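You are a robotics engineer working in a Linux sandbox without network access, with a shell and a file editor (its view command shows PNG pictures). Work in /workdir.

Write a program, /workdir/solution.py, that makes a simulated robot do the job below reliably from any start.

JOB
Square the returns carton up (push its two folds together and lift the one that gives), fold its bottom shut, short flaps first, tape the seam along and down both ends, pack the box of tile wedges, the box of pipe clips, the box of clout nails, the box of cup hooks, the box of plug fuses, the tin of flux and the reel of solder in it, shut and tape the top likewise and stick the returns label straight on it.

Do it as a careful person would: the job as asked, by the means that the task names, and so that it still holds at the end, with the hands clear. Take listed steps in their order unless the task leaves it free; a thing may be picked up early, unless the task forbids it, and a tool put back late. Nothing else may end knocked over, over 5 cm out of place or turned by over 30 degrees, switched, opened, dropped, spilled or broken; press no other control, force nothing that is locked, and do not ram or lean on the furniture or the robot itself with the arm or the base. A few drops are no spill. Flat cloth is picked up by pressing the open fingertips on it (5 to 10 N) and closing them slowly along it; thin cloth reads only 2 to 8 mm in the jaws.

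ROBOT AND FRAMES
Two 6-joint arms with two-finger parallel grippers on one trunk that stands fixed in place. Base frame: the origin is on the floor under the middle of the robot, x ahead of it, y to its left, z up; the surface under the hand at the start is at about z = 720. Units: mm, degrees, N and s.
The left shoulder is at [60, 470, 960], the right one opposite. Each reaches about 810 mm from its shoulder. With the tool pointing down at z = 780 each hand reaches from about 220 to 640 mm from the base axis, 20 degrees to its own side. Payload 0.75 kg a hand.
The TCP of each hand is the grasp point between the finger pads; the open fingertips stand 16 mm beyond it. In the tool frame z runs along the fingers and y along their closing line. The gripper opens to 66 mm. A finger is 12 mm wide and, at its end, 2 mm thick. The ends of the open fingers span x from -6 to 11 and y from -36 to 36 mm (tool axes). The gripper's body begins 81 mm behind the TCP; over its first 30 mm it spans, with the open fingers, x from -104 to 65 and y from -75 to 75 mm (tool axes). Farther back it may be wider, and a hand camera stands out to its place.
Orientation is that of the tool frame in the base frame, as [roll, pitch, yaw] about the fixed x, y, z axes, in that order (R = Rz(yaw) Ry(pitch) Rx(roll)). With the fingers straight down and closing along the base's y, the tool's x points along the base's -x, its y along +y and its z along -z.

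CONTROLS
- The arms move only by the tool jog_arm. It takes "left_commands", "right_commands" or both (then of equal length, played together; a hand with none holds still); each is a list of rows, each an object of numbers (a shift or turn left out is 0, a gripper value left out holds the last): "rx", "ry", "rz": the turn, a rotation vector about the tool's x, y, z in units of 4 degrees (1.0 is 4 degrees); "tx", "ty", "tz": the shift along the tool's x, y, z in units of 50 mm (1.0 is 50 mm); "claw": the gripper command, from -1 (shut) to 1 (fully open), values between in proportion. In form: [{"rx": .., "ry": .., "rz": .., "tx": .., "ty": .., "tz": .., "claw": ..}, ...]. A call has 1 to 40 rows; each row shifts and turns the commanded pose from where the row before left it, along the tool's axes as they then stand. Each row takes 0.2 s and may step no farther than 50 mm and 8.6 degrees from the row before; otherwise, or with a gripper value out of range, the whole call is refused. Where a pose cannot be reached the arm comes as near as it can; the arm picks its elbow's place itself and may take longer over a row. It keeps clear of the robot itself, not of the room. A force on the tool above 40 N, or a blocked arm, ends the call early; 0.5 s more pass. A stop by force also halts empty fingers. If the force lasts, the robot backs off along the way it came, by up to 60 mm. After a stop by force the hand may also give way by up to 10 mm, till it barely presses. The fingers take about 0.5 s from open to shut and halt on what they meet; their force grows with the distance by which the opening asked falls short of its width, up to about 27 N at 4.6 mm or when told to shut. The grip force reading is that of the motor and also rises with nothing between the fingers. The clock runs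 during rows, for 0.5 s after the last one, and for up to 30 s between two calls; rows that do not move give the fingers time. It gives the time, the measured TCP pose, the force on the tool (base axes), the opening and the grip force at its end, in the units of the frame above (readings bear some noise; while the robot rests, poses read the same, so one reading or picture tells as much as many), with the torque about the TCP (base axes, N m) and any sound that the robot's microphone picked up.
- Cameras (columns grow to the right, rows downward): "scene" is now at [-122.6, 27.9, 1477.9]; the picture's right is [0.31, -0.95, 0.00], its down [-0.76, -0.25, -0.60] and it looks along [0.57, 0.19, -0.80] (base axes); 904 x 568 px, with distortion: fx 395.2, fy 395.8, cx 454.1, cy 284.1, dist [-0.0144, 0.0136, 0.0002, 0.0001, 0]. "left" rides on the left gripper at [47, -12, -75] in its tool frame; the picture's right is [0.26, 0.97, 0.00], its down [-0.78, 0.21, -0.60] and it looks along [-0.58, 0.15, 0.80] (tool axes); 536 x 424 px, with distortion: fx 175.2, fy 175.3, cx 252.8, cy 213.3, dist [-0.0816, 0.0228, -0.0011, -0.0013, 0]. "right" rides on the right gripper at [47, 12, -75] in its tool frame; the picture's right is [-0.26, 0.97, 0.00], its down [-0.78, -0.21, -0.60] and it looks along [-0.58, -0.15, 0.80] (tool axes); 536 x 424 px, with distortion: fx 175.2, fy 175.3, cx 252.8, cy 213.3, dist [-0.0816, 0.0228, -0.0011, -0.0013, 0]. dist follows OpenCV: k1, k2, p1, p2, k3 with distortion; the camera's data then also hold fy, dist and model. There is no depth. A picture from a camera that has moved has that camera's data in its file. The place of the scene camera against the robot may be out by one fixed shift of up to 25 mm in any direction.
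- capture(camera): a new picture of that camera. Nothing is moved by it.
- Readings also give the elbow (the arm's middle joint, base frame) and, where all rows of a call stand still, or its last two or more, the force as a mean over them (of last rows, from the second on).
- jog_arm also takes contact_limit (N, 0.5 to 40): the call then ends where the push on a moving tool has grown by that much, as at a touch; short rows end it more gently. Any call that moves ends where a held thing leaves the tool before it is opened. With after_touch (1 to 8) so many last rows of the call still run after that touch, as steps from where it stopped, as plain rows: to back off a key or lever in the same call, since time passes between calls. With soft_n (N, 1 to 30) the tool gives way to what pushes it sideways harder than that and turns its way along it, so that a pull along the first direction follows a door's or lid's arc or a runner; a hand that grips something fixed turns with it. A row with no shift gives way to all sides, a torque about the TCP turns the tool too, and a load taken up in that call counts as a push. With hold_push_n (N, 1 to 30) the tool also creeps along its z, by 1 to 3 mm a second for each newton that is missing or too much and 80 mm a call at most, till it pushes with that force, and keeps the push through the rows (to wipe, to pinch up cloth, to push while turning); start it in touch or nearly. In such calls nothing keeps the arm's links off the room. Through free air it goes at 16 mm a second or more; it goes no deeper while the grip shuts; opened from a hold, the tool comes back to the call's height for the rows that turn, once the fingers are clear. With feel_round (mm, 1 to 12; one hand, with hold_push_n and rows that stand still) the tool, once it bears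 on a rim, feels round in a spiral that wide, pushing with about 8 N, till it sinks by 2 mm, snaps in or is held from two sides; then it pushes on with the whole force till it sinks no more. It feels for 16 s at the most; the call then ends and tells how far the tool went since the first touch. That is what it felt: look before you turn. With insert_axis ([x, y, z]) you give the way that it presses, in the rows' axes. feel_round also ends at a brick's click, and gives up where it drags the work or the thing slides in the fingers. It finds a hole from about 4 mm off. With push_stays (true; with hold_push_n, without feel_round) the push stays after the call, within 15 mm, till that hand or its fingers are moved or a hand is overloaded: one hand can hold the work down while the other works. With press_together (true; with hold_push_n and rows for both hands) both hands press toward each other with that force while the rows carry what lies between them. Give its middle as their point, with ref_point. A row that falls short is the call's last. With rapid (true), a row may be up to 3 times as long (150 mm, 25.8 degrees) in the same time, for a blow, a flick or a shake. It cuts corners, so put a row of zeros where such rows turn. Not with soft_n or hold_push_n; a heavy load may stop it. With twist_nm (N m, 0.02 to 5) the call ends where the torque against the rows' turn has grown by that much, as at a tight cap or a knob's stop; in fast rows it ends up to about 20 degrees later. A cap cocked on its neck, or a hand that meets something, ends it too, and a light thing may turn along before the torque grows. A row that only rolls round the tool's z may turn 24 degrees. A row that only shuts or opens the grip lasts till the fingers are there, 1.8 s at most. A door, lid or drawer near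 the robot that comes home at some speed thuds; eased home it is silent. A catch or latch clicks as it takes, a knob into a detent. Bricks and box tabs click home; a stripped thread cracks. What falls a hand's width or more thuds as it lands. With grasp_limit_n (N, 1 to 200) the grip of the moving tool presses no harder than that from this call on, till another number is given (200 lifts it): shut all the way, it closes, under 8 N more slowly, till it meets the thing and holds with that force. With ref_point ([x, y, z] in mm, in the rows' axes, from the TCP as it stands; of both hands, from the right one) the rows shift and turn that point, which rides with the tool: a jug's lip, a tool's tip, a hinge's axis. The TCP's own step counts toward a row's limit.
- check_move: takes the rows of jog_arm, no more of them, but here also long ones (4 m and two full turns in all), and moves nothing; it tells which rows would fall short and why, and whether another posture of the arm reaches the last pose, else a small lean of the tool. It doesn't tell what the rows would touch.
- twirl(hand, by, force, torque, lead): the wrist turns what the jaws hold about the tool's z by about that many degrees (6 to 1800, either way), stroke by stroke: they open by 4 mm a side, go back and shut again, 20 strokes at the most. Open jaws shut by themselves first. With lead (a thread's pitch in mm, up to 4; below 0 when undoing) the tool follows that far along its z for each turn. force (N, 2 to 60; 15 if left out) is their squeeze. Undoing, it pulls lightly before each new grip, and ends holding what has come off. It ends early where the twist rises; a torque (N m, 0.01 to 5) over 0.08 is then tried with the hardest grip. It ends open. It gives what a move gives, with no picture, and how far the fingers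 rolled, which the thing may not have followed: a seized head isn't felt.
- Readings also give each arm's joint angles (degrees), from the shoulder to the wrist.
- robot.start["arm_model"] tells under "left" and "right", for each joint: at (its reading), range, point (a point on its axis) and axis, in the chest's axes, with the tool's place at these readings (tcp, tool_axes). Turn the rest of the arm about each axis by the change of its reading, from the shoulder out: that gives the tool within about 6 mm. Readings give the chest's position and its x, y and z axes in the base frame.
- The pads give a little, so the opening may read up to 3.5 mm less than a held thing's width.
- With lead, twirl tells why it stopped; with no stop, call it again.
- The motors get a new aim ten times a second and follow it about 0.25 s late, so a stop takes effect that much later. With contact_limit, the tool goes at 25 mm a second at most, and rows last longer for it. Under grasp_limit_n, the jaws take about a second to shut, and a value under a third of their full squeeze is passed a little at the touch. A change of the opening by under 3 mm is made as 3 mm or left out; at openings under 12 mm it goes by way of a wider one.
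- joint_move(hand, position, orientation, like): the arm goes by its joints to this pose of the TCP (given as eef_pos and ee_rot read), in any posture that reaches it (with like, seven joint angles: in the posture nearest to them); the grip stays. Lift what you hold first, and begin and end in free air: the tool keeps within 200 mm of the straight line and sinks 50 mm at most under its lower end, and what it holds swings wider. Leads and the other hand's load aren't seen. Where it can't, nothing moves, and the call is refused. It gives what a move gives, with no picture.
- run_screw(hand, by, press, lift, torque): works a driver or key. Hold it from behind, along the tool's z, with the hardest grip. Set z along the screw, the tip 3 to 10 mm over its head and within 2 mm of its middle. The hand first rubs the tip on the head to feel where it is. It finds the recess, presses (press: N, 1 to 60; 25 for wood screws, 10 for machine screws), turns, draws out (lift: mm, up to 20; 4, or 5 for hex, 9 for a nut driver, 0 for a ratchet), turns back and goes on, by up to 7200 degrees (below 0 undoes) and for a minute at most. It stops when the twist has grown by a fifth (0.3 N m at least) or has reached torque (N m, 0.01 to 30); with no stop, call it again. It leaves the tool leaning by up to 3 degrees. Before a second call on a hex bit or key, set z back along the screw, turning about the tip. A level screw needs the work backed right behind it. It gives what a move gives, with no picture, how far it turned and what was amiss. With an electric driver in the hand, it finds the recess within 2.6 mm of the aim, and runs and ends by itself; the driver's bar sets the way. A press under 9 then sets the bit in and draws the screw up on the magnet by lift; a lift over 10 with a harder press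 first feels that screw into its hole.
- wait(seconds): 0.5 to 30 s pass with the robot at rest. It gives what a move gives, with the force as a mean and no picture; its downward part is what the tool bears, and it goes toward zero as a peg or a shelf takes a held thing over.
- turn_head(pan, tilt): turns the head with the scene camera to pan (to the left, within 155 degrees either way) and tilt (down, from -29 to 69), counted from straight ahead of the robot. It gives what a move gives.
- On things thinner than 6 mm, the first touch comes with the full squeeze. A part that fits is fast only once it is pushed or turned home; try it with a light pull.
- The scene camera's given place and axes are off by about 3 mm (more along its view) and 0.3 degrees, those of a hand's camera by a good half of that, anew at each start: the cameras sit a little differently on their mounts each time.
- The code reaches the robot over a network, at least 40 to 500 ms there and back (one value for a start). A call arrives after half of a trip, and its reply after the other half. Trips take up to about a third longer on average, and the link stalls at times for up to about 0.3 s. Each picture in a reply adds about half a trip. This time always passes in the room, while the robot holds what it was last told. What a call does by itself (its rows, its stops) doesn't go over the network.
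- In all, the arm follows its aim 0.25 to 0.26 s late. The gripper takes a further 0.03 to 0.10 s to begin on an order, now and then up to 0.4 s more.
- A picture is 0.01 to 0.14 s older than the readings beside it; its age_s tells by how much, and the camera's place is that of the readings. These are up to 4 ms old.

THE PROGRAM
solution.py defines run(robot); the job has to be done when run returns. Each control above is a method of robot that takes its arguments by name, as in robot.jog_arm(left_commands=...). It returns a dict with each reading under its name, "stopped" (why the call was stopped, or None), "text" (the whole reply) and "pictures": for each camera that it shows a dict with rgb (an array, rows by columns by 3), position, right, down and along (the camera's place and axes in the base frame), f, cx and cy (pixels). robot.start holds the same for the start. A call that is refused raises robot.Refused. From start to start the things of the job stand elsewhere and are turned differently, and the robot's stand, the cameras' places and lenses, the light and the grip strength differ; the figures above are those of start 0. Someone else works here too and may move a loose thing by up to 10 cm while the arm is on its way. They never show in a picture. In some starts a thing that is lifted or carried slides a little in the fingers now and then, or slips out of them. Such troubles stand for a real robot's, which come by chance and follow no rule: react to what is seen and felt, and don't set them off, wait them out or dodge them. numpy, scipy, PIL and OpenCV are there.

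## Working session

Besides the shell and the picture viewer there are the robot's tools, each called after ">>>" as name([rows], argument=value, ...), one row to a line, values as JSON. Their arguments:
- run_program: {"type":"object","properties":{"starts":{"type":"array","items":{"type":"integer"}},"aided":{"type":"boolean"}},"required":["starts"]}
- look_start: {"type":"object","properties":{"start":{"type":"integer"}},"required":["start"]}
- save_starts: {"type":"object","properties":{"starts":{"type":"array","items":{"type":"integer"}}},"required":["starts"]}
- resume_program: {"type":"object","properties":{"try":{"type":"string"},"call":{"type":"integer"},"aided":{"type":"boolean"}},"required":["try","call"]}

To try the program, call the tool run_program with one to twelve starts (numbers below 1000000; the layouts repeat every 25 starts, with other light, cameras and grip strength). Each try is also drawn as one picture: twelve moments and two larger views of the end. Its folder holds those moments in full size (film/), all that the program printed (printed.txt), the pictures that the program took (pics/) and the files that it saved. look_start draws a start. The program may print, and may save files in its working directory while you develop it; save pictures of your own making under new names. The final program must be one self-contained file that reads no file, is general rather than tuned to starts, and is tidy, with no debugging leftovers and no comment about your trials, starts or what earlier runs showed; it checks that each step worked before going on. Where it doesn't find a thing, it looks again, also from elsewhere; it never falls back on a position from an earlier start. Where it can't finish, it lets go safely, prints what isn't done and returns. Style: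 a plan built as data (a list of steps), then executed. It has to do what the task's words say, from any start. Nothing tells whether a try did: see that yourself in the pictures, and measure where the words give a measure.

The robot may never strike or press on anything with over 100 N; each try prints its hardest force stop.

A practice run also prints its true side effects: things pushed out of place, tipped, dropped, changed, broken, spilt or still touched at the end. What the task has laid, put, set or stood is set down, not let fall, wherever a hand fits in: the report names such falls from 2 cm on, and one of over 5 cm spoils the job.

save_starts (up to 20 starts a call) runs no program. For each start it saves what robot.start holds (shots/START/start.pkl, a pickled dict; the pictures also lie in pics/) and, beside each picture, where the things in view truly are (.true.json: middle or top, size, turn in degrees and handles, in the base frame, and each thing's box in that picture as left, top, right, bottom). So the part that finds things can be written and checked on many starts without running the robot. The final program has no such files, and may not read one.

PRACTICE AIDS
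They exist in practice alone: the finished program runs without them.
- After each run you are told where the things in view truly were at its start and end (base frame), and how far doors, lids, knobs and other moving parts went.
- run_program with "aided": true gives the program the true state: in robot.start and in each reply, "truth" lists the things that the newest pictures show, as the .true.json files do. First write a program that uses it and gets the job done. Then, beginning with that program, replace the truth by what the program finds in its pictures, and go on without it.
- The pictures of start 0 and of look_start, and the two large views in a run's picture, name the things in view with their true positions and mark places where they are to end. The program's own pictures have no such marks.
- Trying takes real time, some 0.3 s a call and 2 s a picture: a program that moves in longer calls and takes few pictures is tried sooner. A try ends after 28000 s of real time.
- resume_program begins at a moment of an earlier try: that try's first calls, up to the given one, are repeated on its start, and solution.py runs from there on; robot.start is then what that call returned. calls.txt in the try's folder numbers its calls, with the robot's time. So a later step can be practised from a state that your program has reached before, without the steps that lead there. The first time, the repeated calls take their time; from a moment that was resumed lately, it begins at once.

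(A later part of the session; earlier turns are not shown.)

>>> run_program(starts=[304,300,302,296,297,298,299,301,303,293], aided=true)

```text
start 304: the program ran to its end; ended at 1336 s after 470 calls; force stops 0; side effects: none; picture: runs/129_start304/film.png
truly, at the start (base frame, mm): returns carton middle [417.0, 23.0, 722.0], turned -87.0 degrees; box of tile wedges middle [434.0, 237.0, 738.0], turned 15.0 degrees; returns carton inside top [372.0, 20.0, 808.0], turned -87.0 degrees; box of pipe clips middle [242.0, 204.0, 737.0], turned -85.0 degrees; box of clout nails middle [574.0, 207.0, 736.0], turned -58.0 degrees; box of cup hooks middle [289.0, 372.0, 734.0], turned -17.0 degrees; box of plug fuses middle [609.0, 60.0, 731.0], turned 175.0 degrees; tin of flux middle [596.0, 373.0, 737.0], turned -129.0 degrees; reel of solder middle [403.0, 365.0, 734.0], turned 169.0 degrees; returns label middle [677.0, -321.0, 795.0], turned -55.0 degrees; returns carton front bottom flap middle [323.0, 18.0, 722.0], turned to 0.0 degrees (shut 90.0, open 0.0); returns carton left bottom flap middle [325.0, 53.0, 729.0], turned to 0.0 degrees (shut 90.0, open 0.0); returns carton back bottom flap middle [332.0, -152.0, 732.0], turned to 0.0 degrees (shut 90.0, open 0.0); returns carton left wall middle [415.0, 58.0, 729.0], turned to 2.0 degrees (shut 90.0, open 0.0); returns carton back wall middle [426.0, -147.0, 732.0], turned to 178.0 degrees (shut 90.0, open 0.0); returns carton left top flap middle [505.0, 63.0, 729.0], turned to 0.0 degrees (shut 90.0, open 0.0)
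truly, at the end (base frame, mm): returns carton middle [457.0, 19.0, 772.0], turned -28.0 degrees; box of tile wedges middle [460.0, -128.0, 745.0], turned -25.0 degrees; box of pipe clips middle [497.0, -51.0, 744.0], turned -28.0 degrees; box of clout nails middle [396.0, -88.0, 741.0], turned -26.0 degrees; box of plug fuses middle [457.0, -115.0, 774.0], turned -22.0 degrees; tin of flux middle [400.0, -106.0, 774.0], turned -119.0 degrees; reel of solder middle [432.0, -25.0, 767.0], turned 110.0 degrees; returns label middle [677.0, -321.0, 795.0], turned -55.0 degrees; red tape gun middle [421.0, -356.0, 749.0], turned 26.0 degrees; returns carton back top flap middle [381.0, -137.0, 866.0], turned to -0.0 degrees (shut 90.0, open 0.0); returns carton back wall middle [381.0, -137.0, 772.0], turned to 92.3 degrees (shut 90.0, open 0.0)
truly, parts that move: returns carton front bottom flap turns from 90 (shut) to 0 (open) degrees: 0 at the start, -1.5 to 90.3 on the way, 90.1 at the end; returns carton left bottom flap turns from 90 (shut) to 0 (open) degrees: 0 at the start, 0 to 144.6 on the way, 89.8 at the end; returns carton back bottom flap turns from 90 (shut) to 0 (open) degrees: 0 at the start, -6.5 to 90.3 on the way, 90 at the end; returns carton left wall turns from 90 (shut) to 0 (open) degrees: 2 at the start, 2 to 135 on the way, 87.7 at the end; returns carton back wall turns from 90 (shut) to 0 (open) degrees: 178 at the start, 45 to 178 on the way, 92.3 at the end; returns carton left top flap turns from 90 (shut) to 0 (open) degrees: 0 at the start, 0 to 0 on the way, 0 at the end; returns carton front top flap turns from 90 (shut) to 0 (open) degrees: 0 at the start, 0 to 0.9 on the way, 0.9 at the end; returns carton back top flap turns from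 90 (shut) to 0 (open) degrees: 0 at the start, -0.1 to 1.9 on the way, -0 at the end
pack the box of cup hooks: injected slip
pack the tin of flux: injected slip
pack the reel of solder: injected slip
pack the reel of solder: the grip has missed the reel of solder
done

start 300: the program ran to its end; ended at 1491 s after 471 calls; force stops 0; side effects: returns flux was dropped, not set down; picture: runs/129_start300/film.png
truly, at the start (base frame, mm): returns carton middle [318.0, -11.0, 722.0], turned -79.0 degrees; box of tile wedges middle [567.0, 162.0, 738.0], turned 11.0 degrees; returns carton inside top [274.0, -20.0, 808.0], turned -79.0 degrees; box of pipe clips middle [280.0, 210.0, 737.0], turned 10.0 degrees; box of clout nails middle [457.0, 198.0, 736.0], turned 13.0 degrees; box of cup hooks middle [284.0, 342.0, 734.0], turned -62.0 degrees; box of plug fuses middle [534.0, -17.0, 731.0], turned -28.0 degrees; tin of flux middle [488.0, 361.0, 737.0], turned 29.0 degrees; reel of solder middle [594.0, 268.0, 734.0], turned -48.0 degrees; returns label middle [708.0, -230.0, 795.0], turned -99.0 degrees; returns carton left wall middle [311.0, 23.0, 729.0], turned to 2.0 degrees (shut 90.0, open 0.0); returns carton left top flap middle [399.0, 41.0, 729.0], turned to 0.0 degrees (shut 90.0, open 0.0); returns carton left bottom flap middle [223.0, 6.0, 729.0], turned to 0.0 degrees (shut 90.0, open 0.0); returns carton front bottom flap middle [226.0, -29.0, 722.0], turned to 0.0 degrees (shut 90.0, open 0.0); returns carton front top flap middle [410.0, 7.0, 722.0], turned to 0.0 degrees (shut 90.0, open 0.0); returns carton back wall middle [351.0, -178.0, 732.0], turned to 178.0 degrees (shut 90.0, open 0.0)
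truly, at the end (base frame, mm): returns carton middle [368.0, 60.0, 772.0], turned -20.0 degrees; box of tile wedges middle [391.0, -86.0, 745.0], turned -19.0 degrees; returns carton inside top [338.0, -22.0, 728.0], turned -20.0 degrees; box of pipe clips middle [417.0, -7.0, 744.0], turned 160.0 degrees; box of clout nails middle [321.0, -58.0, 742.0], turned -22.0 degrees; box of cup hooks middle [345.0, 13.0, 740.0], turned -18.0 degrees; box of plug fuses middle [383.0, -76.0, 774.0], turned -17.0 degrees; reel of solder middle [650.0, -21.0, 734.0], turned 128.0 degrees; returns label middle [708.0, -230.0, 795.0], turned -99.0 degrees; red tape gun middle [456.0, -403.0, 749.0], turned 16.0 degrees; returns carton back top flap middle [315.0, -106.0, 866.0], turned to -0.1 degrees (shut 90.0, open 0.0)
truly, parts that move: returns carton left wall turns from 90 (shut) to 0 (open) degrees: 2 at the start, 2 to 135 on the way, 87.8 at the end; returns carton left top flap turns from 90 (shut) to 0 (open) degrees: 0 at the start, 0 to 0 on the way, 0 at the end; returns carton left bottom flap turns from 90 (shut) to 0 (open) degrees: 0 at the start, 0 to 145.9 on the way, 89.8 at the end; returns carton front bottom flap turns from 90 (shut) to 0 (open) degrees: 0 at the start, -1.5 to 90.3 on the way, 90.1 at the end; returns carton front top flap turns from 90 (shut) to 0 (open) degrees: 0 at the start, 0 to 0.8 on the way, 0.8 at the end; returns carton back wall turns from 90 (shut) to 0 (open) degrees: 178 at the start, 45 to 178 on the way, 92.2 at the end; returns carton back bottom flap turns from 90 (shut) to 0 (open) degrees: 0 at the start, -3.3 to 90.3 on the way, 90 at the end; returns carton back top flap turns from 90 (shut) to 0 (open) degrees: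 0 at the start, -1.2 to 2.1 on the way, -0.1 at the end
pack the box of cup hooks: injected slip
pack the tin of flux: injected slip
pack the reel of solder: injected slip
pack the reel of solder: no hand can bring the reel of solder into the carton
pack the reel of solder: no hand can bring the reel of solder into the carton
pack the reel of solder: no hand can bring the reel of solder into the carton
pack the reel of solder: no hand can bring the reel of solder into the carton
pack the reel of solder: no hand can bring the reel of solder into the carton
pack the reel of solder: no hand can bring the reel of solder into the carton
pack the reel of solder: no hand can bring the reel of solder into the carton
FAILED at 14

start 302: the program ran to its end; ended at 1271 s after 439 calls; force stops 0; side effects: returns hooks was dropped, not set down; picture: runs/129_start302/film.png
truly, at the start (base frame, mm): returns carton middle [398.0, 6.0, 722.0], turned -113.0 degrees; box of tile wedges middle [542.0, 327.0, 738.0], turned 3.0 degrees; returns carton inside top [357.0, 23.0, 808.0], turned -113.0 degrees; box of pipe clips middle [308.0, 270.0, 737.0], turned 152.0 degrees; box of clout nails middle [574.0, 237.0, 736.0], turned -168.0 degrees; box of cup hooks middle [286.0, 372.0, 734.0], turned -157.0 degrees; box of plug fuses middle [406.0, 217.0, 731.0], turned -111.0 degrees; tin of flux middle [549.0, 415.0, 737.0], turned -80.0 degrees; reel of solder middle [417.0, 332.0, 734.0], turned 102.0 degrees; returns label middle [713.0, -268.0, 795.0], turned -61.0 degrees; returns carton left wall middle [412.0, 38.0, 729.0], turned to 2.0 degrees (shut 90.0, open 0.0); returns carton front bottom flap middle [312.0, 43.0, 722.0], turned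 to 0.0 degrees (shut 90.0, open 0.0); returns carton left bottom flap middle [329.0, 74.0, 729.0], turned to 0.0 degrees (shut 90.0, open 0.0); returns carton back wall middle [330.0, -150.0, 732.0], turned to 178.0 degrees (shut 90.0, open 0.0); returns carton back bottom flap middle [244.0, -113.0, 732.0], turned to 0.0 degrees (shut 90.0, open 0.0); returns carton front top flap middle [484.0, -32.0, 722.0], turned to 0.0 degrees (shut 90.0, open 0.0)
truly, at the end (base frame, mm): returns carton middle [452.0, 25.0, 772.0], turned -28.0 degrees; box of tile wedges middle [454.0, -127.0, 745.0], turned -26.0 degrees; box of pipe clips middle [480.0, -45.0, 746.0], turned -23.0 degrees; box of clout nails middle [388.0, -82.0, 742.0], turned 153.0 degrees; box of cup hooks middle [415.0, -4.0, 740.0], turned 154.0 degrees; box of plug fuses middle [448.0, -110.0, 774.0], turned -24.0 degrees; tin of flux middle [394.0, -93.0, 774.0], turned -72.0 degrees; reel of solder middle [429.0, -19.0, 771.0], turned 167.0 degrees; returns label middle [713.0, -268.0, 795.0], turned -61.0 degrees; red tape gun middle [413.0, -429.0, 749.0], turned 6.0 degrees; returns carton back top flap middle [376.0, -132.0, 866.0], turned to -0.1 degrees (shut 90.0, open 0.0); returns carton back wall middle [376.0, -132.0, 772.0], turned to 92.3 degrees (shut 90.0, open 0.0)
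truly, parts that move: returns carton left wall turns from 90 (shut) to 0 (open) degrees: 2 at the start, 2 to 135 on the way, 87.7 at the end; returns carton front bottom flap turns from 90 (shut) to 0 (open) degrees: 0 at the start, -1.5 to 90.3 on the way, 90.2 at the end; returns carton left bottom flap turns from 90 (shut) to 0 (open) degrees: 0 at the start, 0 to 152.6 on the way, 89.9 at the end; returns carton back wall turns from 90 (shut) to 0 (open) degrees: 178 at the start, 45 to 178 on the way, 92.3 at the end; returns carton back bottom flap turns from 90 (shut) to 0 (open) degrees: 0 at the start, -6.8 to 90.3 on the way, 90 at the end; returns carton front top flap turns from 90 (shut) to 0 (open) degrees: 0 at the start, -0.3 to 2.2 on the way, 0.9 at the end; returns carton back top flap turns from 90 (shut) to 0 (open) degrees: 0 at the start, -0.3 to 1.9 on the way, -0.1 at the end; returns carton left top flap turns from 90 (shut) to 0 (open) degrees: 0 at the start, 0 to 0 on the way, 0 at the end
clear the working room: the box of plug fuses is not where it was
lay the flat carton where it can open: the flat carton does not lie where it can be opened
pack the box of cup hooks: injected slip
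pack the tin of flux: injected slip
pack the reel of solder: injected slip
done

start 296: the program ran to its end; ended at 1156 s after 412 calls; force stops 0; side effects: none; picture: runs/129_start296/film.png
truly, at the start (base frame, mm): returns carton middle [307.0, -8.0, 722.0], turned -81.0 degrees; box of tile wedges middle [490.0, 319.0, 738.0], turned 22.0 degrees; returns carton inside top [263.0, -15.0, 808.0], turned -81.0 degrees; box of pipe clips middle [307.0, 271.0, 737.0], turned -166.0 degrees; box of clout nails middle [350.0, 359.0, 736.0], turned -95.0 degrees; box of cup hooks middle [274.0, 368.0, 734.0], turned -71.0 degrees; box of plug fuses middle [610.0, 153.0, 731.0], turned 16.0 degrees; tin of flux middle [597.0, 298.0, 737.0], turned -162.0 degrees; reel of solder middle [485.0, 209.0, 734.0], turned 25.0 degrees; returns label middle [711.0, -259.0, 795.0], turned -77.0 degrees; returns carton left wall middle [301.0, 27.0, 729.0], turned to 2.0 degrees (shut 90.0, open 0.0); returns carton left top flap middle [390.0, 41.0, 729.0], turned to 0.0 degrees (shut 90.0, open 0.0); returns carton front top flap middle [400.0, 7.0, 722.0], turned to 0.0 degrees (shut 90.0, open 0.0); returns carton back wall middle [334.0, -176.0, 732.0], turned to 178.0 degrees (shut 90.0, open 0.0); returns carton back top flap middle [427.0, -160.0, 732.0], turned to 0.0 degrees (shut 90.0, open 0.0); returns carton left bottom flap middle [212.0, 12.0, 729.0], turned to 0.0 degrees (shut 90.0, open 0.0)
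truly, at the end (base frame, mm): returns carton middle [454.0, 25.0, 772.0], turned -28.0 degrees; box of tile wedges middle [456.0, -126.0, 745.0], turned -26.0 degrees; box of pipe clips middle [495.0, -49.0, 744.0], turned 152.0 degrees; box of clout nails middle [392.0, -84.0, 742.0], turned -29.0 degrees; box of cup hooks middle [429.0, -15.0, 739.0], turned -26.0 degrees; box of plug fuses middle [451.0, -109.0, 774.0], turned -28.0 degrees; tin of flux middle [395.0, -95.0, 774.0], turned -159.0 degrees; reel of solder middle [438.0, -22.0, 767.0], turned 34.0 degrees; returns label middle [711.0, -259.0, 795.0], turned -77.0 degrees; red tape gun middle [475.0, -348.0, 749.0], turned -13.0 degrees; returns carton back top flap middle [379.0, -132.0, 866.0], turned to -0.3 degrees (shut 90.0, open 0.0); returns carton back wall middle [379.0, -131.0, 772.0], turned to 92.2 degrees (shut 90.0, open 0.0)
truly, parts that move: returns carton left wall turns from 90 (shut) to 0 (open) degrees: 2 at the start, 2 to 135 on the way, 87.8 at the end; returns carton left top flap turns from 90 (shut) to 0 (open) degrees: 0 at the start, 0 to 0 on the way, 0 at the end; returns carton front top flap turns from 90 (shut) to 0 (open) degrees: 0 at the start, 0 to 1 on the way, 1 at the end; returns carton back wall turns from 90 (shut) to 0 (open) degrees: 178 at the start, 45 to 178 on the way, 92.2 at the end; returns carton back top flap turns from 90 (shut) to 0 (open) degrees: 0 at the start, -0.6 to 2.2 on the way, -0.3 at the end; returns carton left bottom flap turns from 90 (shut) to 0 (open) degrees: 0 at the start, 0 to 150.8 on the way, 89.8 at the end; returns carton back bottom flap turns from 90 (shut) to 0 (open) degrees: 0 at the start, -5 to 90.3 on the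 way, 90 at the end; returns carton front bottom flap turns from 90 (shut) to 0 (open) degrees: 0 at the start, -1.5 to 90.3 on the way, 90.1 at the end
pack the box of tile wedges: the box of tile wedges is not where it was
pack the box of tile wedges: injected slip
pack the tin of flux: injected slip
pack the reel of solder: injected slip
done

start 297: the program ran to its end; ended at 1334 s after 482 calls; force stops 0; side effects: none; picture: runs/129_start297/film.png
truly, at the start (base frame, mm): returns carton middle [390.0, 25.0, 722.0], turned -90.0 degrees; box of tile wedges middle [628.0, 104.0, 738.0], turned 7.0 degrees; returns carton inside top [345.0, 25.0, 808.0], turned -90.0 degrees; box of pipe clips middle [264.0, 228.0, 737.0], turned 49.0 degrees; box of clout nails middle [357.0, 407.0, 736.0], turned -176.0 degrees; box of cup hooks middle [274.0, 394.0, 734.0], turned 108.0 degrees; box of plug fuses middle [506.0, 284.0, 731.0], turned 103.0 degrees; tin of flux middle [501.0, 398.0, 737.0], turned 55.0 degrees; reel of solder middle [628.0, 247.0, 734.0], turned -166.0 degrees; returns label middle [615.0, -295.0, 795.0], turned -90.0 degrees; returns carton back bottom flap middle [296.0, -145.0, 732.0], turned to 0.0 degrees (shut 90.0, open 0.0); returns carton front bottom flap middle [296.0, 25.0, 722.0], turned to 0.0 degrees (shut 90.0, open 0.0); returns carton left bottom flap middle [300.0, 60.0, 729.0], turned to 0.0 degrees (shut 90.0, open 0.0); returns carton back wall middle [390.0, -145.0, 732.0], turned to 178.0 degrees (shut 90.0, open 0.0); returns carton left wall middle [390.0, 60.0, 729.0], turned to 2.0 degrees (shut 90.0, open 0.0); returns carton back top flap middle [484.0, -145.0, 732.0], turned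 to 0.0 degrees (shut 90.0, open 0.0)
truly, at the end (base frame, mm): returns carton middle [459.0, 15.0, 772.0], turned -29.0 degrees; box of pipe clips middle [498.0, -58.0, 744.0], turned -29.0 degrees; box of clout nails middle [392.0, -93.0, 742.0], turned 151.0 degrees; box of cup hooks middle [431.0, -27.0, 739.0], turned 154.0 degrees; box of plug fuses middle [458.0, -118.0, 774.0], turned 157.0 degrees; tin of flux middle [401.0, -103.0, 774.0], turned 68.0 degrees; reel of solder middle [442.0, -28.0, 767.0], turned -161.0 degrees; returns label middle [615.0, -295.0, 795.0], turned -90.0 degrees; red tape gun middle [435.0, -417.0, 749.0], turned 5.0 degrees; returns carton back top flap middle [382.0, -139.0, 866.0], turned to 1.0 degrees (shut 90.0, open 0.0); returns carton back wall middle [381.0, -140.0, 772.0], turned to 92.3 degrees (shut 90.0, open 0.0); returns carton right top flap middle [527.0, -121.0, 862.0], turned to -0.0 degrees (shut 90.0, open 0.0)
truly, parts that move: returns carton back bottom flap turns from 90 (shut) to 0 (open) degrees: 0 at the start, -6 to 90.3 on the way, 90 at the end; returns carton front bottom flap turns from 90 (shut) to 0 (open) degrees: 0 at the start, -1.5 to 90.3 on the way, 90.1 at the end; returns carton left bottom flap turns from 90 (shut) to 0 (open) degrees: 0 at the start, 0 to 145.6 on the way, 89.8 at the end; returns carton back wall turns from 90 (shut) to 0 (open) degrees: 178 at the start, 45 to 178 on the way, 92.3 at the end; returns carton left wall turns from 90 (shut) to 0 (open) degrees: 2 at the start, 2 to 135 on the way, 87.7 at the end; returns carton back top flap turns from 90 (shut) to 0 (open) degrees: 0 at the start, -0.2 to 2 on the way, 1 at the end; returns carton left top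 flap turns from 90 (shut) to 0 (open) degrees: 0 at the start, 0 to 0 on the way, 0 at the end; returns carton front top flap turns from 90 (shut) to 0 (open) degrees: 0 at the start, 0 to 0.5 on the way, 0.4 at the end
tape the bottom: stopped in row 9 (right hand): the held thing left the tool; the commanded pose is now the measured one
pack the box of tile wedges: the box of tile wedges is not where it was
pack the box of plug fuses: injected slip
pack the tin of flux: injected slip
pack the reel of solder: injected slip
done

start 298: the program ran to its end; ended at 2242 s after 852 calls; force stops 0; side effects: returns fuses was dropped, not set down; picture: runs/129_start298/film.png
truly, at the start (base frame, mm): returns carton middle [397.0, -17.0, 722.0], turned -95.0 degrees; box of tile wedges middle [330.0, 373.0, 738.0], turned 72.0 degrees; returns carton inside top [353.0, -13.0, 808.0], turned -95.0 degrees; box of pipe clips middle [264.0, 270.0, 737.0], turned -27.0 degrees; box of clout nails middle [363.0, 238.0, 736.0], turned 118.0 degrees; box of cup hooks middle [581.0, 244.0, 734.0], turned -53.0 degrees; box of plug fuses middle [478.0, 239.0, 731.0], turned -150.0 degrees; tin of flux middle [522.0, 341.0, 737.0], turned 135.0 degrees; reel of solder middle [615.0, 60.0, 734.0], turned 101.0 degrees; returns label middle [638.0, -261.0, 795.0], turned -89.0 degrees; returns carton front bottom flap middle [304.0, -9.0, 722.0], turned to 0.0 degrees (shut 90.0, open 0.0); returns carton left bottom flap middle [310.0, 26.0, 729.0], turned to 0.0 degrees (shut 90.0, open 0.0); returns carton back bottom flap middle [289.0, -178.0, 732.0], turned to 0.0 degrees (shut 90.0, open 0.0); returns carton left wall middle [400.0, 18.0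, 729.0], turned to 2.0 degrees (shut 90.0, open 0.0); returns carton back wall middle [382.0, -186.0, 732.0], turned to 178.0 degrees (shut 90.0, open 0.0); returns carton left top flap middle [490.0, 10.0, 729.0], turned to 0.0 degrees (shut 90.0, open 0.0)
truly, at the end (base frame, mm): returns carton middle [370.0, 52.0, 772.0], turned -25.0 degrees; box of tile wedges middle [380.0, -93.0, 745.0], turned 156.0 degrees; returns carton inside top [334.0, -27.0, 728.0], turned -25.0 degrees; box of pipe clips middle [414.0, -17.0, 744.0], turned 156.0 degrees; box of clout nails middle [314.0, -59.0, 742.0], turned 154.0 degrees; box of cup hooks middle [346.0, 12.0, 740.0], turned -23.0 degrees; box of plug fuses middle [491.0, 101.0, 731.0], turned -4.0 degrees; tin of flux middle [522.0, 341.0, 737.0], turned 135.0 degrees; reel of solder middle [615.0, 60.0, 734.0], turned 101.0 degrees; returns label middle [638.0, -261.0, 795.0], turned -89.0 degrees; red tape gun middle [437.0, -381.0, 749.0], turned -2.0 degrees; returns carton back top flap middle [304.0, -108.0, 866.0], turned to -0.1 degrees (shut 90.0, open 0.0)
truly, parts that move: returns carton front bottom flap turns from 90 (shut) to 0 (open) degrees: 0 at the start, -1.5 to 90.3 on the way, 90.2 at the end; returns carton left bottom flap turns from 90 (shut) to 0 (open) degrees: 0 at the start, 0 to 145.7 on the way, 89.9 at the end; returns carton back bottom flap turns from 90 (shut) to 0 (open) degrees: 0 at the start, -3.3 to 90.3 on the way, 90 at the end; returns carton left wall turns from 90 (shut) to 0 (open) degrees: 2 at the start, 2 to 135 on the way, 87.7 at the end; returns carton back wall turns from 90 (shut) to 0 (open) degrees: 178 at the start, 45 to 178 on the way, 92.3 at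 the end; returns carton left top flap turns from 90 (shut) to 0 (open) degrees: 0 at the start, 0 to 0 on the way, 0 at the end; returns carton front top flap turns from 90 (shut) to 0 (open) degrees: 0 at the start, 0 to 1 on the way, 1 at the end; returns carton back top flap turns from 90 (shut) to 0 (open) degrees: 0 at the start, -0.2 to 1.8 on the way, -0.1 at the end
pack the box of plug fuses: injected slip
pack the box of plug fuses: no hand can bring the box of plug fuses into the carton
pack the box of plug fuses: the box of plug fuses is nowhere to be seen
pack the box of plug fuses: the box of plug fuses is nowhere to be seen
pack the box of plug fuses: the box of plug fuses is nowhere to be seen
pack the box of plug fuses: the box of plug fuses is nowhere to be seen
pack the box of plug fuses: the box of plug fuses is nowhere to be seen
pack the box of plug fuses: the box of plug fuses is nowhere to be seen
FAILED at 12

start 299: the program ran to its end; ended at 1255 s after 443 calls; force stops 0; side effects: none; picture: runs/129_start299/film.png
truly, at the start (base frame, mm): returns carton middle [370.0, -33.0, 722.0], turned -103.0 degrees; box of tile wedges middle [571.0, 1.0, 738.0], turned 155.0 degrees; returns carton inside top [327.0, -23.0, 808.0], turned -103.0 degrees; box of pipe clips middle [235.0, 214.0, 737.0], turned -99.0 degrees; box of clout nails middle [431.0, 156.0, 736.0], turned 48.0 degrees; box of cup hooks middle [240.0, 308.0, 734.0], turned -21.0 degrees; box of plug fuses middle [569.0, 111.0, 731.0], turned -104.0 degrees; tin of flux middle [587.0, 187.0, 737.0], turned 177.0 degrees; reel of solder middle [549.0, 264.0, 734.0], turned 111.0 degrees; returns label middle [548.0, -317.0, 795.0], turned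 -58.0 degrees; returns carton back wall middle [333.0, -199.0, 732.0], turned to 178.0 degrees (shut 90.0, open 0.0); returns carton back top flap middle [425.0, -219.0, 732.0], turned to 0.0 degrees (shut 90.0, open 0.0); returns carton front top flap middle [462.0, -53.0, 722.0], turned to 0.0 degrees (shut 90.0, open 0.0); returns carton left wall middle [378.0, 1.0, 729.0], turned to 2.0 degrees (shut 90.0, open 0.0); returns carton left top flap middle [466.0, -18.0, 729.0], turned to 0.0 degrees (shut 90.0, open 0.0); returns carton back bottom flap middle [242.0, -179.0, 732.0], turned to 0.0 degrees (shut 90.0, open 0.0)
truly, at the end (base frame, mm): returns carton middle [457.0, 15.0, 772.0], turned -28.0 degrees; box of tile wedges middle [453.0, -140.0, 752.0], turned 153.0 degrees; box of pipe clips middle [494.0, -52.0, 744.0], turned 153.0 degrees; box of clout nails middle [393.0, -92.0, 742.0], turned -30.0 degrees; box of cup hooks middle [426.0, -22.0, 740.0], turned 154.0 degrees; box of plug fuses middle [461.0, -98.0, 747.0], turned -44.0 degrees; tin of flux middle [396.0, -105.0, 774.0], turned -171.0 degrees; reel of solder middle [436.0, -28.0, 772.0], turned 123.0 degrees; returns label middle [548.0, -317.0, 795.0], turned -58.0 degrees; red tape gun middle [353.0, -503.0, 749.0], turned 3.0 degrees; returns carton back top flap middle [380.0, -141.0, 866.0], turned to -0.3 degrees (shut 90.0, open 0.0); label feeder middle [570.0, -303.0, 757.0], turned -58.0 degrees; returns carton back wall middle [380.0, -140.0, 772.0], turned to 92.3 degrees (shut 90.0, open 0.0); returns carton right top flap middle [526.0, -120.0, 862.0], turned to -0.0 degrees (shut 90.0, open 0.0)
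truly, parts that move: returns carton back wall turns from 90 (shut) to 0 (open) degrees: 178 at the start, 45 to 178 on the way, 92.3 at the end; returns carton back top flap turns from 90 (shut) to 0 (open) degrees: 0 at the start, -0.7 to 2 on the way, -0.3 at the end; returns carton front top flap turns from 90 (shut) to 0 (open) degrees: 0 at the start, -0.7 to 1 on the way, 1 at the end; returns carton left wall turns from 90 (shut) to 0 (open) degrees: 2 at the start, 2 to 135 on the way, 87.7 at the end; returns carton left top flap turns from 90 (shut) to 0 (open) degrees: 0 at the start, 0 to 0 on the way, 0 at the end; returns carton back bottom flap turns from 90 (shut) to 0 (open) degrees: 0 at the start, -8 to 90.3 on the way, 90 at the end; returns carton left bottom flap turns from 90 (shut) to 0 (open) degrees: 0 at the start, 0 to 146.4 on the way, 89.8 at the end; returns carton front bottom flap turns from 90 (shut) to 0 (open) degrees: 0 at the start, -1.5 to 90.3 on the way, 90.1 at the end
pack the box of tile wedges: injected slip
pack the tin of flux: injected slip
pack the reel of solder: injected slip
done

start 301: the program ran to its end; ended at 1831 s after 625 calls; force stops 0; side effects: returns fuses was dropped, not set down; picture: runs/129_start301/film.png
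truly, at the start (base frame, mm): returns carton middle [350.0, -133.0, 722.0], turned -90.0 degrees; box of tile wedges middle [618.0, 193.0, 738.0], turned 79.0 degrees; returns carton inside top [305.0, -133.0, 808.0], turned -90.0 degrees; box of pipe clips middle [267.0, 169.0, 737.0], turned 97.0 degrees; box of clout nails middle [582.0, -34.0, 736.0], turned 42.0 degrees; box of cup hooks middle [373.0, 196.0, 734.0], turned 40.0 degrees; box of plug fuses middle [477.0, 251.0, 731.0], turned -128.0 degrees; tin of flux middle [318.0, 57.0, 737.0], turned 131.0 degrees; reel of solder middle [390.0, 280.0, 734.0], turned -3.0 degrees; returns label middle [676.0, -369.0, 795.0], turned -117.0 degrees; returns carton left wall middle [349.0, -98.0, 729.0], turned to 2.0 degrees (shut 90.0, open 0.0); returns carton left bottom flap middle [260.0, -98.0, 729.0], turned to 0.0 degrees (shut 90.0, open 0.0); returns carton front bottom flap middle [256.0, -133.0, 722.0], turned to 0.0 degrees (shut 90.0, open 0.0); returns carton left top flap middle [439.0, -97.0, 729.0], turned to 0.0 degrees (shut 90.0, open 0.0); returns carton front top flap middle [443.0, -132.0, 722.0], turned to 0.0 degrees (shut 90.0, open 0.0); returns carton back wall middle [351.0, -303.0, 732.0], turned to 178.0 degrees (shut 90.0, open 0.0)
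truly, at the end (base frame, mm): returns carton middle [367.0, 60.0, 772.0], turned -20.0 degrees; box of tile wedges middle [390.0, -91.0, 745.0], turned 160.0 degrees; returns carton inside top [337.0, -22.0, 728.0], turned -20.0 degrees; box of pipe clips middle [411.0, -6.0, 744.0], turned -16.0 degrees; box of clout nails middle [340.0, 20.0, 742.0], turned -18.0 degrees; box of cup hooks middle [322.0, -60.0, 740.0], turned -23.0 degrees; box of plug fuses middle [505.0, 111.0, 731.0], turned -148.0 degrees; tin of flux middle [564.0, 273.0, 737.0], turned 160.0 degrees; reel of solder middle [390.0, 280.0, 734.0], turned -3.0 degrees; returns label middle [676.0, -369.0, 795.0], turned -117.0 degrees; red tape gun middle [411.0, -496.0, 749.0], turned 22.0 degrees; returns carton back top flap middle [314.0, -105.0, 866.0], turned to 0.5 degrees (shut 90.0, open 0.0)
truly, parts that move: returns carton left wall turns from 90 (shut) to 0 (open) degrees: 2 at the start, 2 to 135 on the way, 87.7 at the end; returns carton left bottom flap turns from 90 (shut) to 0 (open) degrees: 0 at the start, 0 to 144.4 on the way, 89.9 at the end; returns carton front bottom flap turns from 90 (shut) to 0 (open) degrees: 0 at the start, -1.5 to 90.3 on the way, 90.2 at the end; returns carton left top flap turns from 90 (shut) to 0 (open) degrees: 0 at the start, 0 to 0 on the way, 0 at the end; returns carton front top flap turns from 90 (shut) to 0 (open) degrees: 0 at the start, 0 to 0.7 on the way, 0.6 at the end; returns carton back wall turns from 90 (shut) to 0 (open) degrees: 178 at the start, 45 to 178 on the way, 92.3 at the end; returns carton back bottom flap turns from 90 (shut) to 0 (open) degrees: 0 at the start, -2.6 to 90.3 on the way, 90 at the end; returns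 carton back top flap turns from 90 (shut) to 0 (open) degrees: 0 at the start, -0.5 to 2.1 on the way, 0.5 at the end
pack the box of plug fuses: injected slip
pack the box of plug fuses: the box of plug fuses is nowhere to be seen
pack the box of plug fuses: the box of plug fuses is nowhere to be seen
pack the box of plug fuses: the box of plug fuses is nowhere to be seen
pack the box of plug fuses: the box of plug fuses is nowhere to be seen
pack the box of plug fuses: the box of plug fuses is nowhere to be seen
pack the box of plug fuses: the box of plug fuses is nowhere to be seen
pack the box of plug fuses: the box of plug fuses is nowhere to be seen
FAILED at 12

start 303: the program ran to its end; ended at 1383 s after 522 calls; force stops 0; side effects: none; picture: runs/129_start303/film.png
truly, at the start (base frame, mm): returns carton middle [363.0, -120.0, 722.0], turned -68.0 degrees; box of tile wedges middle [449.0, 103.0, 738.0], turned -177.0 degrees; returns carton inside top [321.0, -137.0, 808.0], turned -68.0 degrees; box of pipe clips middle [293.0, 109.0, 737.0], turned -24.0 degrees; box of clout nails middle [421.0, 309.0, 736.0], turned 18.0 degrees; box of cup hooks middle [321.0, 268.0, 734.0], turned -118.0 degrees; box of plug fuses middle [561.0, 236.0, 731.0], turned -153.0 degrees; tin of flux middle [541.0, -3.0, 737.0], turned -17.0 degrees; reel of solder middle [554.0, 100.0, 734.0], turned -3.0 degrees; returns label middle [717.0, -377.0, 795.0], turned -93.0 degrees; returns carton back wall middle [426.0, -278.0, 732.0], turned to 178.0 degrees (shut 90.0, open 0.0); returns carton left wall middle [350.0, -88.0, 729.0], turned to 2.0 degrees (shut 90.0, open 0.0); returns carton back bottom flap middle [339.0, -313.0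, 732.0], turned to 0.0 degrees (shut 90.0, open 0.0); returns carton front bottom flap middle [276.0, -155.0, 722.0], turned to 0.0 degrees (shut 90.0, open 0.0); returns carton left bottom flap middle [266.0, -121.0, 729.0], turned to 0.0 degrees (shut 90.0, open 0.0); returns carton back top flap middle [513.0, -243.0, 732.0], turned to 0.0 degrees (shut 90.0, open 0.0)
truly, at the end (base frame, mm): returns carton middle [451.0, 20.0, 772.0], turned -28.0 degrees; box of tile wedges middle [450.0, -127.0, 745.0], turned 154.0 degrees; box of pipe clips middle [488.0, -53.0, 744.0], turned -27.0 degrees; box of clout nails middle [387.0, -87.0, 742.0], turned -26.0 degrees; box of cup hooks middle [421.0, -18.0, 740.0], turned -26.0 degrees; box of plug fuses middle [449.0, -115.0, 774.0], turned 157.0 degrees; tin of flux middle [394.0, -97.0, 774.0], turned -92.0 degrees; reel of solder middle [430.0, -21.0, 767.0], turned -5.0 degrees; returns label middle [717.0, -377.0, 795.0], turned -93.0 degrees; red tape gun middle [470.0, -479.0, 749.0], turned 21.0 degrees; returns carton back top flap middle [374.0, -137.0, 866.0], turned to -0.3 degrees (shut 90.0, open 0.0); returns carton back wall middle [374.0, -136.0, 772.0], turned to 92.3 degrees (shut 90.0, open 0.0); returns carton right top flap middle [520.0, -116.0, 862.0], turned to -0.0 degrees (shut 90.0, open 0.0)
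truly, parts that move: returns carton back wall turns from 90 (shut) to 0 (open) degrees: 178 at the start, 45 to 178 on the way, 92.3 at the end; returns carton left wall turns from 90 (shut) to 0 (open) degrees: 2 at the start, 2 to 135 on the way, 87.7 at the end; returns carton back bottom flap turns from 90 (shut) to 0 (open) degrees: 0 at the start, -5 to 90.3 on the way, 90 at the end; returns carton front bottom flap turns from 90 (shut) to 0 (open) degrees: 0 at the start, -1.5 to 90.3 on the way, 90.1 at the end; returns carton left bottom flap turns from 90 (shut) to 0 (open) degrees: 0 at the start, 0 to 147.5 on the way, 89.8 at the end; returns carton back top flap turns from 90 (shut) to 0 (open) degrees: 0 at the start, -0.4 to 1.9 on the way, -0.3 at the end; returns carton left top flap turns from 90 (shut) to 0 (open) degrees: 0 at the start, 0 to 0 on the way, 0 at the end; returns carton front top flap turns from 90 (shut) to 0 (open) degrees: 0 at the start, 0 to 1.6 on the way, 0.7 at the end
pack the box of clout nails: injected slip
pack the box of clout nails: the grip has missed the box of clout nails
pack the box of clout nails: stopped in row 5 (left hand): the held thing left the tool; the commanded pose is now the measured one
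pack the tin of flux: injected slip
pack the reel of solder: injected slip
done

start 293: the program ran to its end; ended at 1722 s after 612 calls; force stops 0; side effects: none; picture: runs/129_start293/film.png
truly, at the start (base frame, mm): returns carton middle [477.0, 30.0, 722.0], turned -101.0 degrees; box of tile wedges middle [655.0, 295.0, 738.0], turned -176.0 degrees; returns carton inside top [433.0, 38.0, 808.0], turned -101.0 degrees; box of pipe clips middle [316.0, 328.0, 737.0], turned 131.0 degrees; box of clout nails middle [403.0, 447.0, 736.0], turned 36.0 degrees; box of cup hooks middle [502.0, 398.0, 734.0], turned -58.0 degrees; box of plug fuses middle [588.0, 413.0, 731.0], turned -121.0 degrees; tin of flux middle [677.0, 173.0, 737.0], turned 131.0 degrees; reel of solder middle [512.0, 298.0, 734.0], turned 117.0 degrees; returns label middle [665.0, -245.0, 795.0], turned -90.0 degrees; returns carton back bottom flap middle [354.0, -120.0, 732.0], turned to 0.0 degrees (shut 90.0, open 0.0); returns carton right bottom flap middle [351.0, -155.0, 725.0], turned to -0.0 degrees (shut 90.0, open 0.0); returns carton back wall middle [446.0, -137.0, 732.0], turned to 178.0 degrees (shut 90.0, open 0.0); returns carton front bottom flap middle [385.0, 47.0, 722.0], turned to 0.0 degrees (shut 90.0, open 0.0); returns carton left bottom flap middle [395.0, 81.0, 729.0], turned to 0.0 degrees (shut 90.0, open 0.0); returns carton left wall middle [484.0, 64.0, 729.0], turned to 2.0 degrees (shut 90.0, open 0.0)
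truly, at the end (base frame, mm): returns carton middle [444.0, 21.0, 772.0], turned -28.0 degrees; box of pipe clips middle [487.0, -52.0, 744.0], turned -28.0 degrees; box of clout nails middle [381.0, -88.0, 742.0], turned -30.0 degrees; box of cup hooks middle [420.0, -18.0, 739.0], turned -25.0 degrees; box of plug fuses middle [443.0, -117.0, 774.0], turned 153.0 degrees; tin of flux middle [388.0, -99.0, 774.0], turned -52.0 degrees; reel of solder middle [430.0, -24.0, 767.0], turned -175.0 degrees; returns label middle [665.0, -245.0, 795.0], turned -90.0 degrees; red tape gun middle [483.0, -367.0, 749.0], turned 8.0 degrees; returns carton back top flap middle [369.0, -135.0, 866.0], turned to 0.1 degrees (shut 90.0, open 0.0); returns carton back wall middle [369.0, -135.0, 772.0], turned to 92.3 degrees (shut 90.0, open 0.0)
truly, parts that move: returns carton back bottom flap turns from 90 (shut) to 0 (open) degrees: 0 at the start, -4.3 to 90.3 on the way, 89.9 at the end; returns carton right bottom flap turns from 90 (shut) to 0 (open) degrees: -0 at the start, -0 to 151.3 on the way, 89.9 at the end; returns carton back wall turns from 90 (shut) to 0 (open) degrees: 178 at the start, 45 to 178 on the way, 92.3 at the end; returns carton front bottom flap turns from 90 (shut) to 0 (open) degrees: 0 at the start, -1.5 to 90.3 on the way, 90.1 at the end; returns carton left bottom flap turns from 90 (shut) to 0 (open) degrees: 0 at the start, 0 to 145.7 on the way, 89.8 at the end; returns carton left wall turns from 90 (shut) to 0 (open) degrees: 2 at the start, 2 to 135 on the way, 87.7 at the end; returns carton left top flap turns from 90 (shut) to 0 (open) degrees: 0 at the start, 0 to 0 on the way, 0 at the end; returns carton front top flap turns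 from 90 (shut) to 0 (open) degrees: 0 at the start, -0.3 to 1.3 on the way, -0.3 at the end
pack the box of tile wedges: injected slip
pack the tin of flux: injected slip
pack the tin of flux: no hand can bring the tin of flux into the carton
pack the tin of flux: no hand can bring the tin of flux into the carton
pack the reel of solder: injected slip
pack the reel of solder: the reel of solder is not where it was
done
```

```bash
cd /workdir; for s in 298 301 300 293 304; do echo == $s; grep -n -A14 "INJECT" runs/129_start$s/log.txt | grep -E "INJECT|UPSET|stances|TROUBLE|rouble" | cut -c1-220 | head -14; done
```

```text
== 298
379:   INJECT box of plug fuses 538,73,963
387-   stances 1 []
392-   stances 2 []
== 301
382:   INJECT box of plug fuses 494,71,948
390-   stances 1 []
395-   stances 2 []
== 300
340:   INJECT box of cup hooks 478,98,1001
348-   stances 1 []
353-   stances 2 []
432:   INJECT tin of flux 329,-60,947
454:   INJECT reel of solder 571,107,973
462-   stances 1 []
467-   stances 2 ['2 639,13,73 q0.24 m0.70 w9', '2 640,15,22 q0.20 m0.70 w9']
== 293
264:   INJECT box of tile wedges 559,111,967
272-   stances 1 ['0 599,132,7 q0.65 m1.37 w2', '2 586,129,3 q0.67 m1.45 w1', '2 573,128,-178 q0.85 m1.16 w1']
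398:   INJECT tin of flux 543,87,983
406-   stances 1 []
411-   stances 2 ['1 635,4,20 q0.81 m1.62 w14', '2 630,10,114 q0.67 m1.09 w12', '2 630,10,115 q0.67 m1.09 w12']
727:   INJECT reel of solder 525,117,996
735-   stances 1 []
740-   stances 2 ['1 483,120,6 q0.45 m1.11 w55', '2 482,120,33 q0.82 m1.42 w39', '2 482,119,36 q0.82 m1.42 w38']
== 304
391:   INJECT box of cup hooks 387,134,935
399-   stances 1 ['0 378,198,-11 q0.65 m1.26 w3', '0 377,198,170 q0.65 m1.25 w3', '2 368,190,-12 q0.74 m0.79 w2']
463:   INJECT tin of flux 517,100,969
471-   stances 1 ['0 552,159,57 q0.71 m1.27 w1', '0 551,158,54 q0.70 m1.24 w1', '3 533,156,75 q0.32 m0.51 w1']
513:   INJECT reel of solder 543,90,987
521-   stances 1 ['0 626,105,-68 q0.89 m1.36 w2', '2 613,102,102 q0.51 m1.23 w2', '2 612,103,108 q0.51 m1.22 w2']
```

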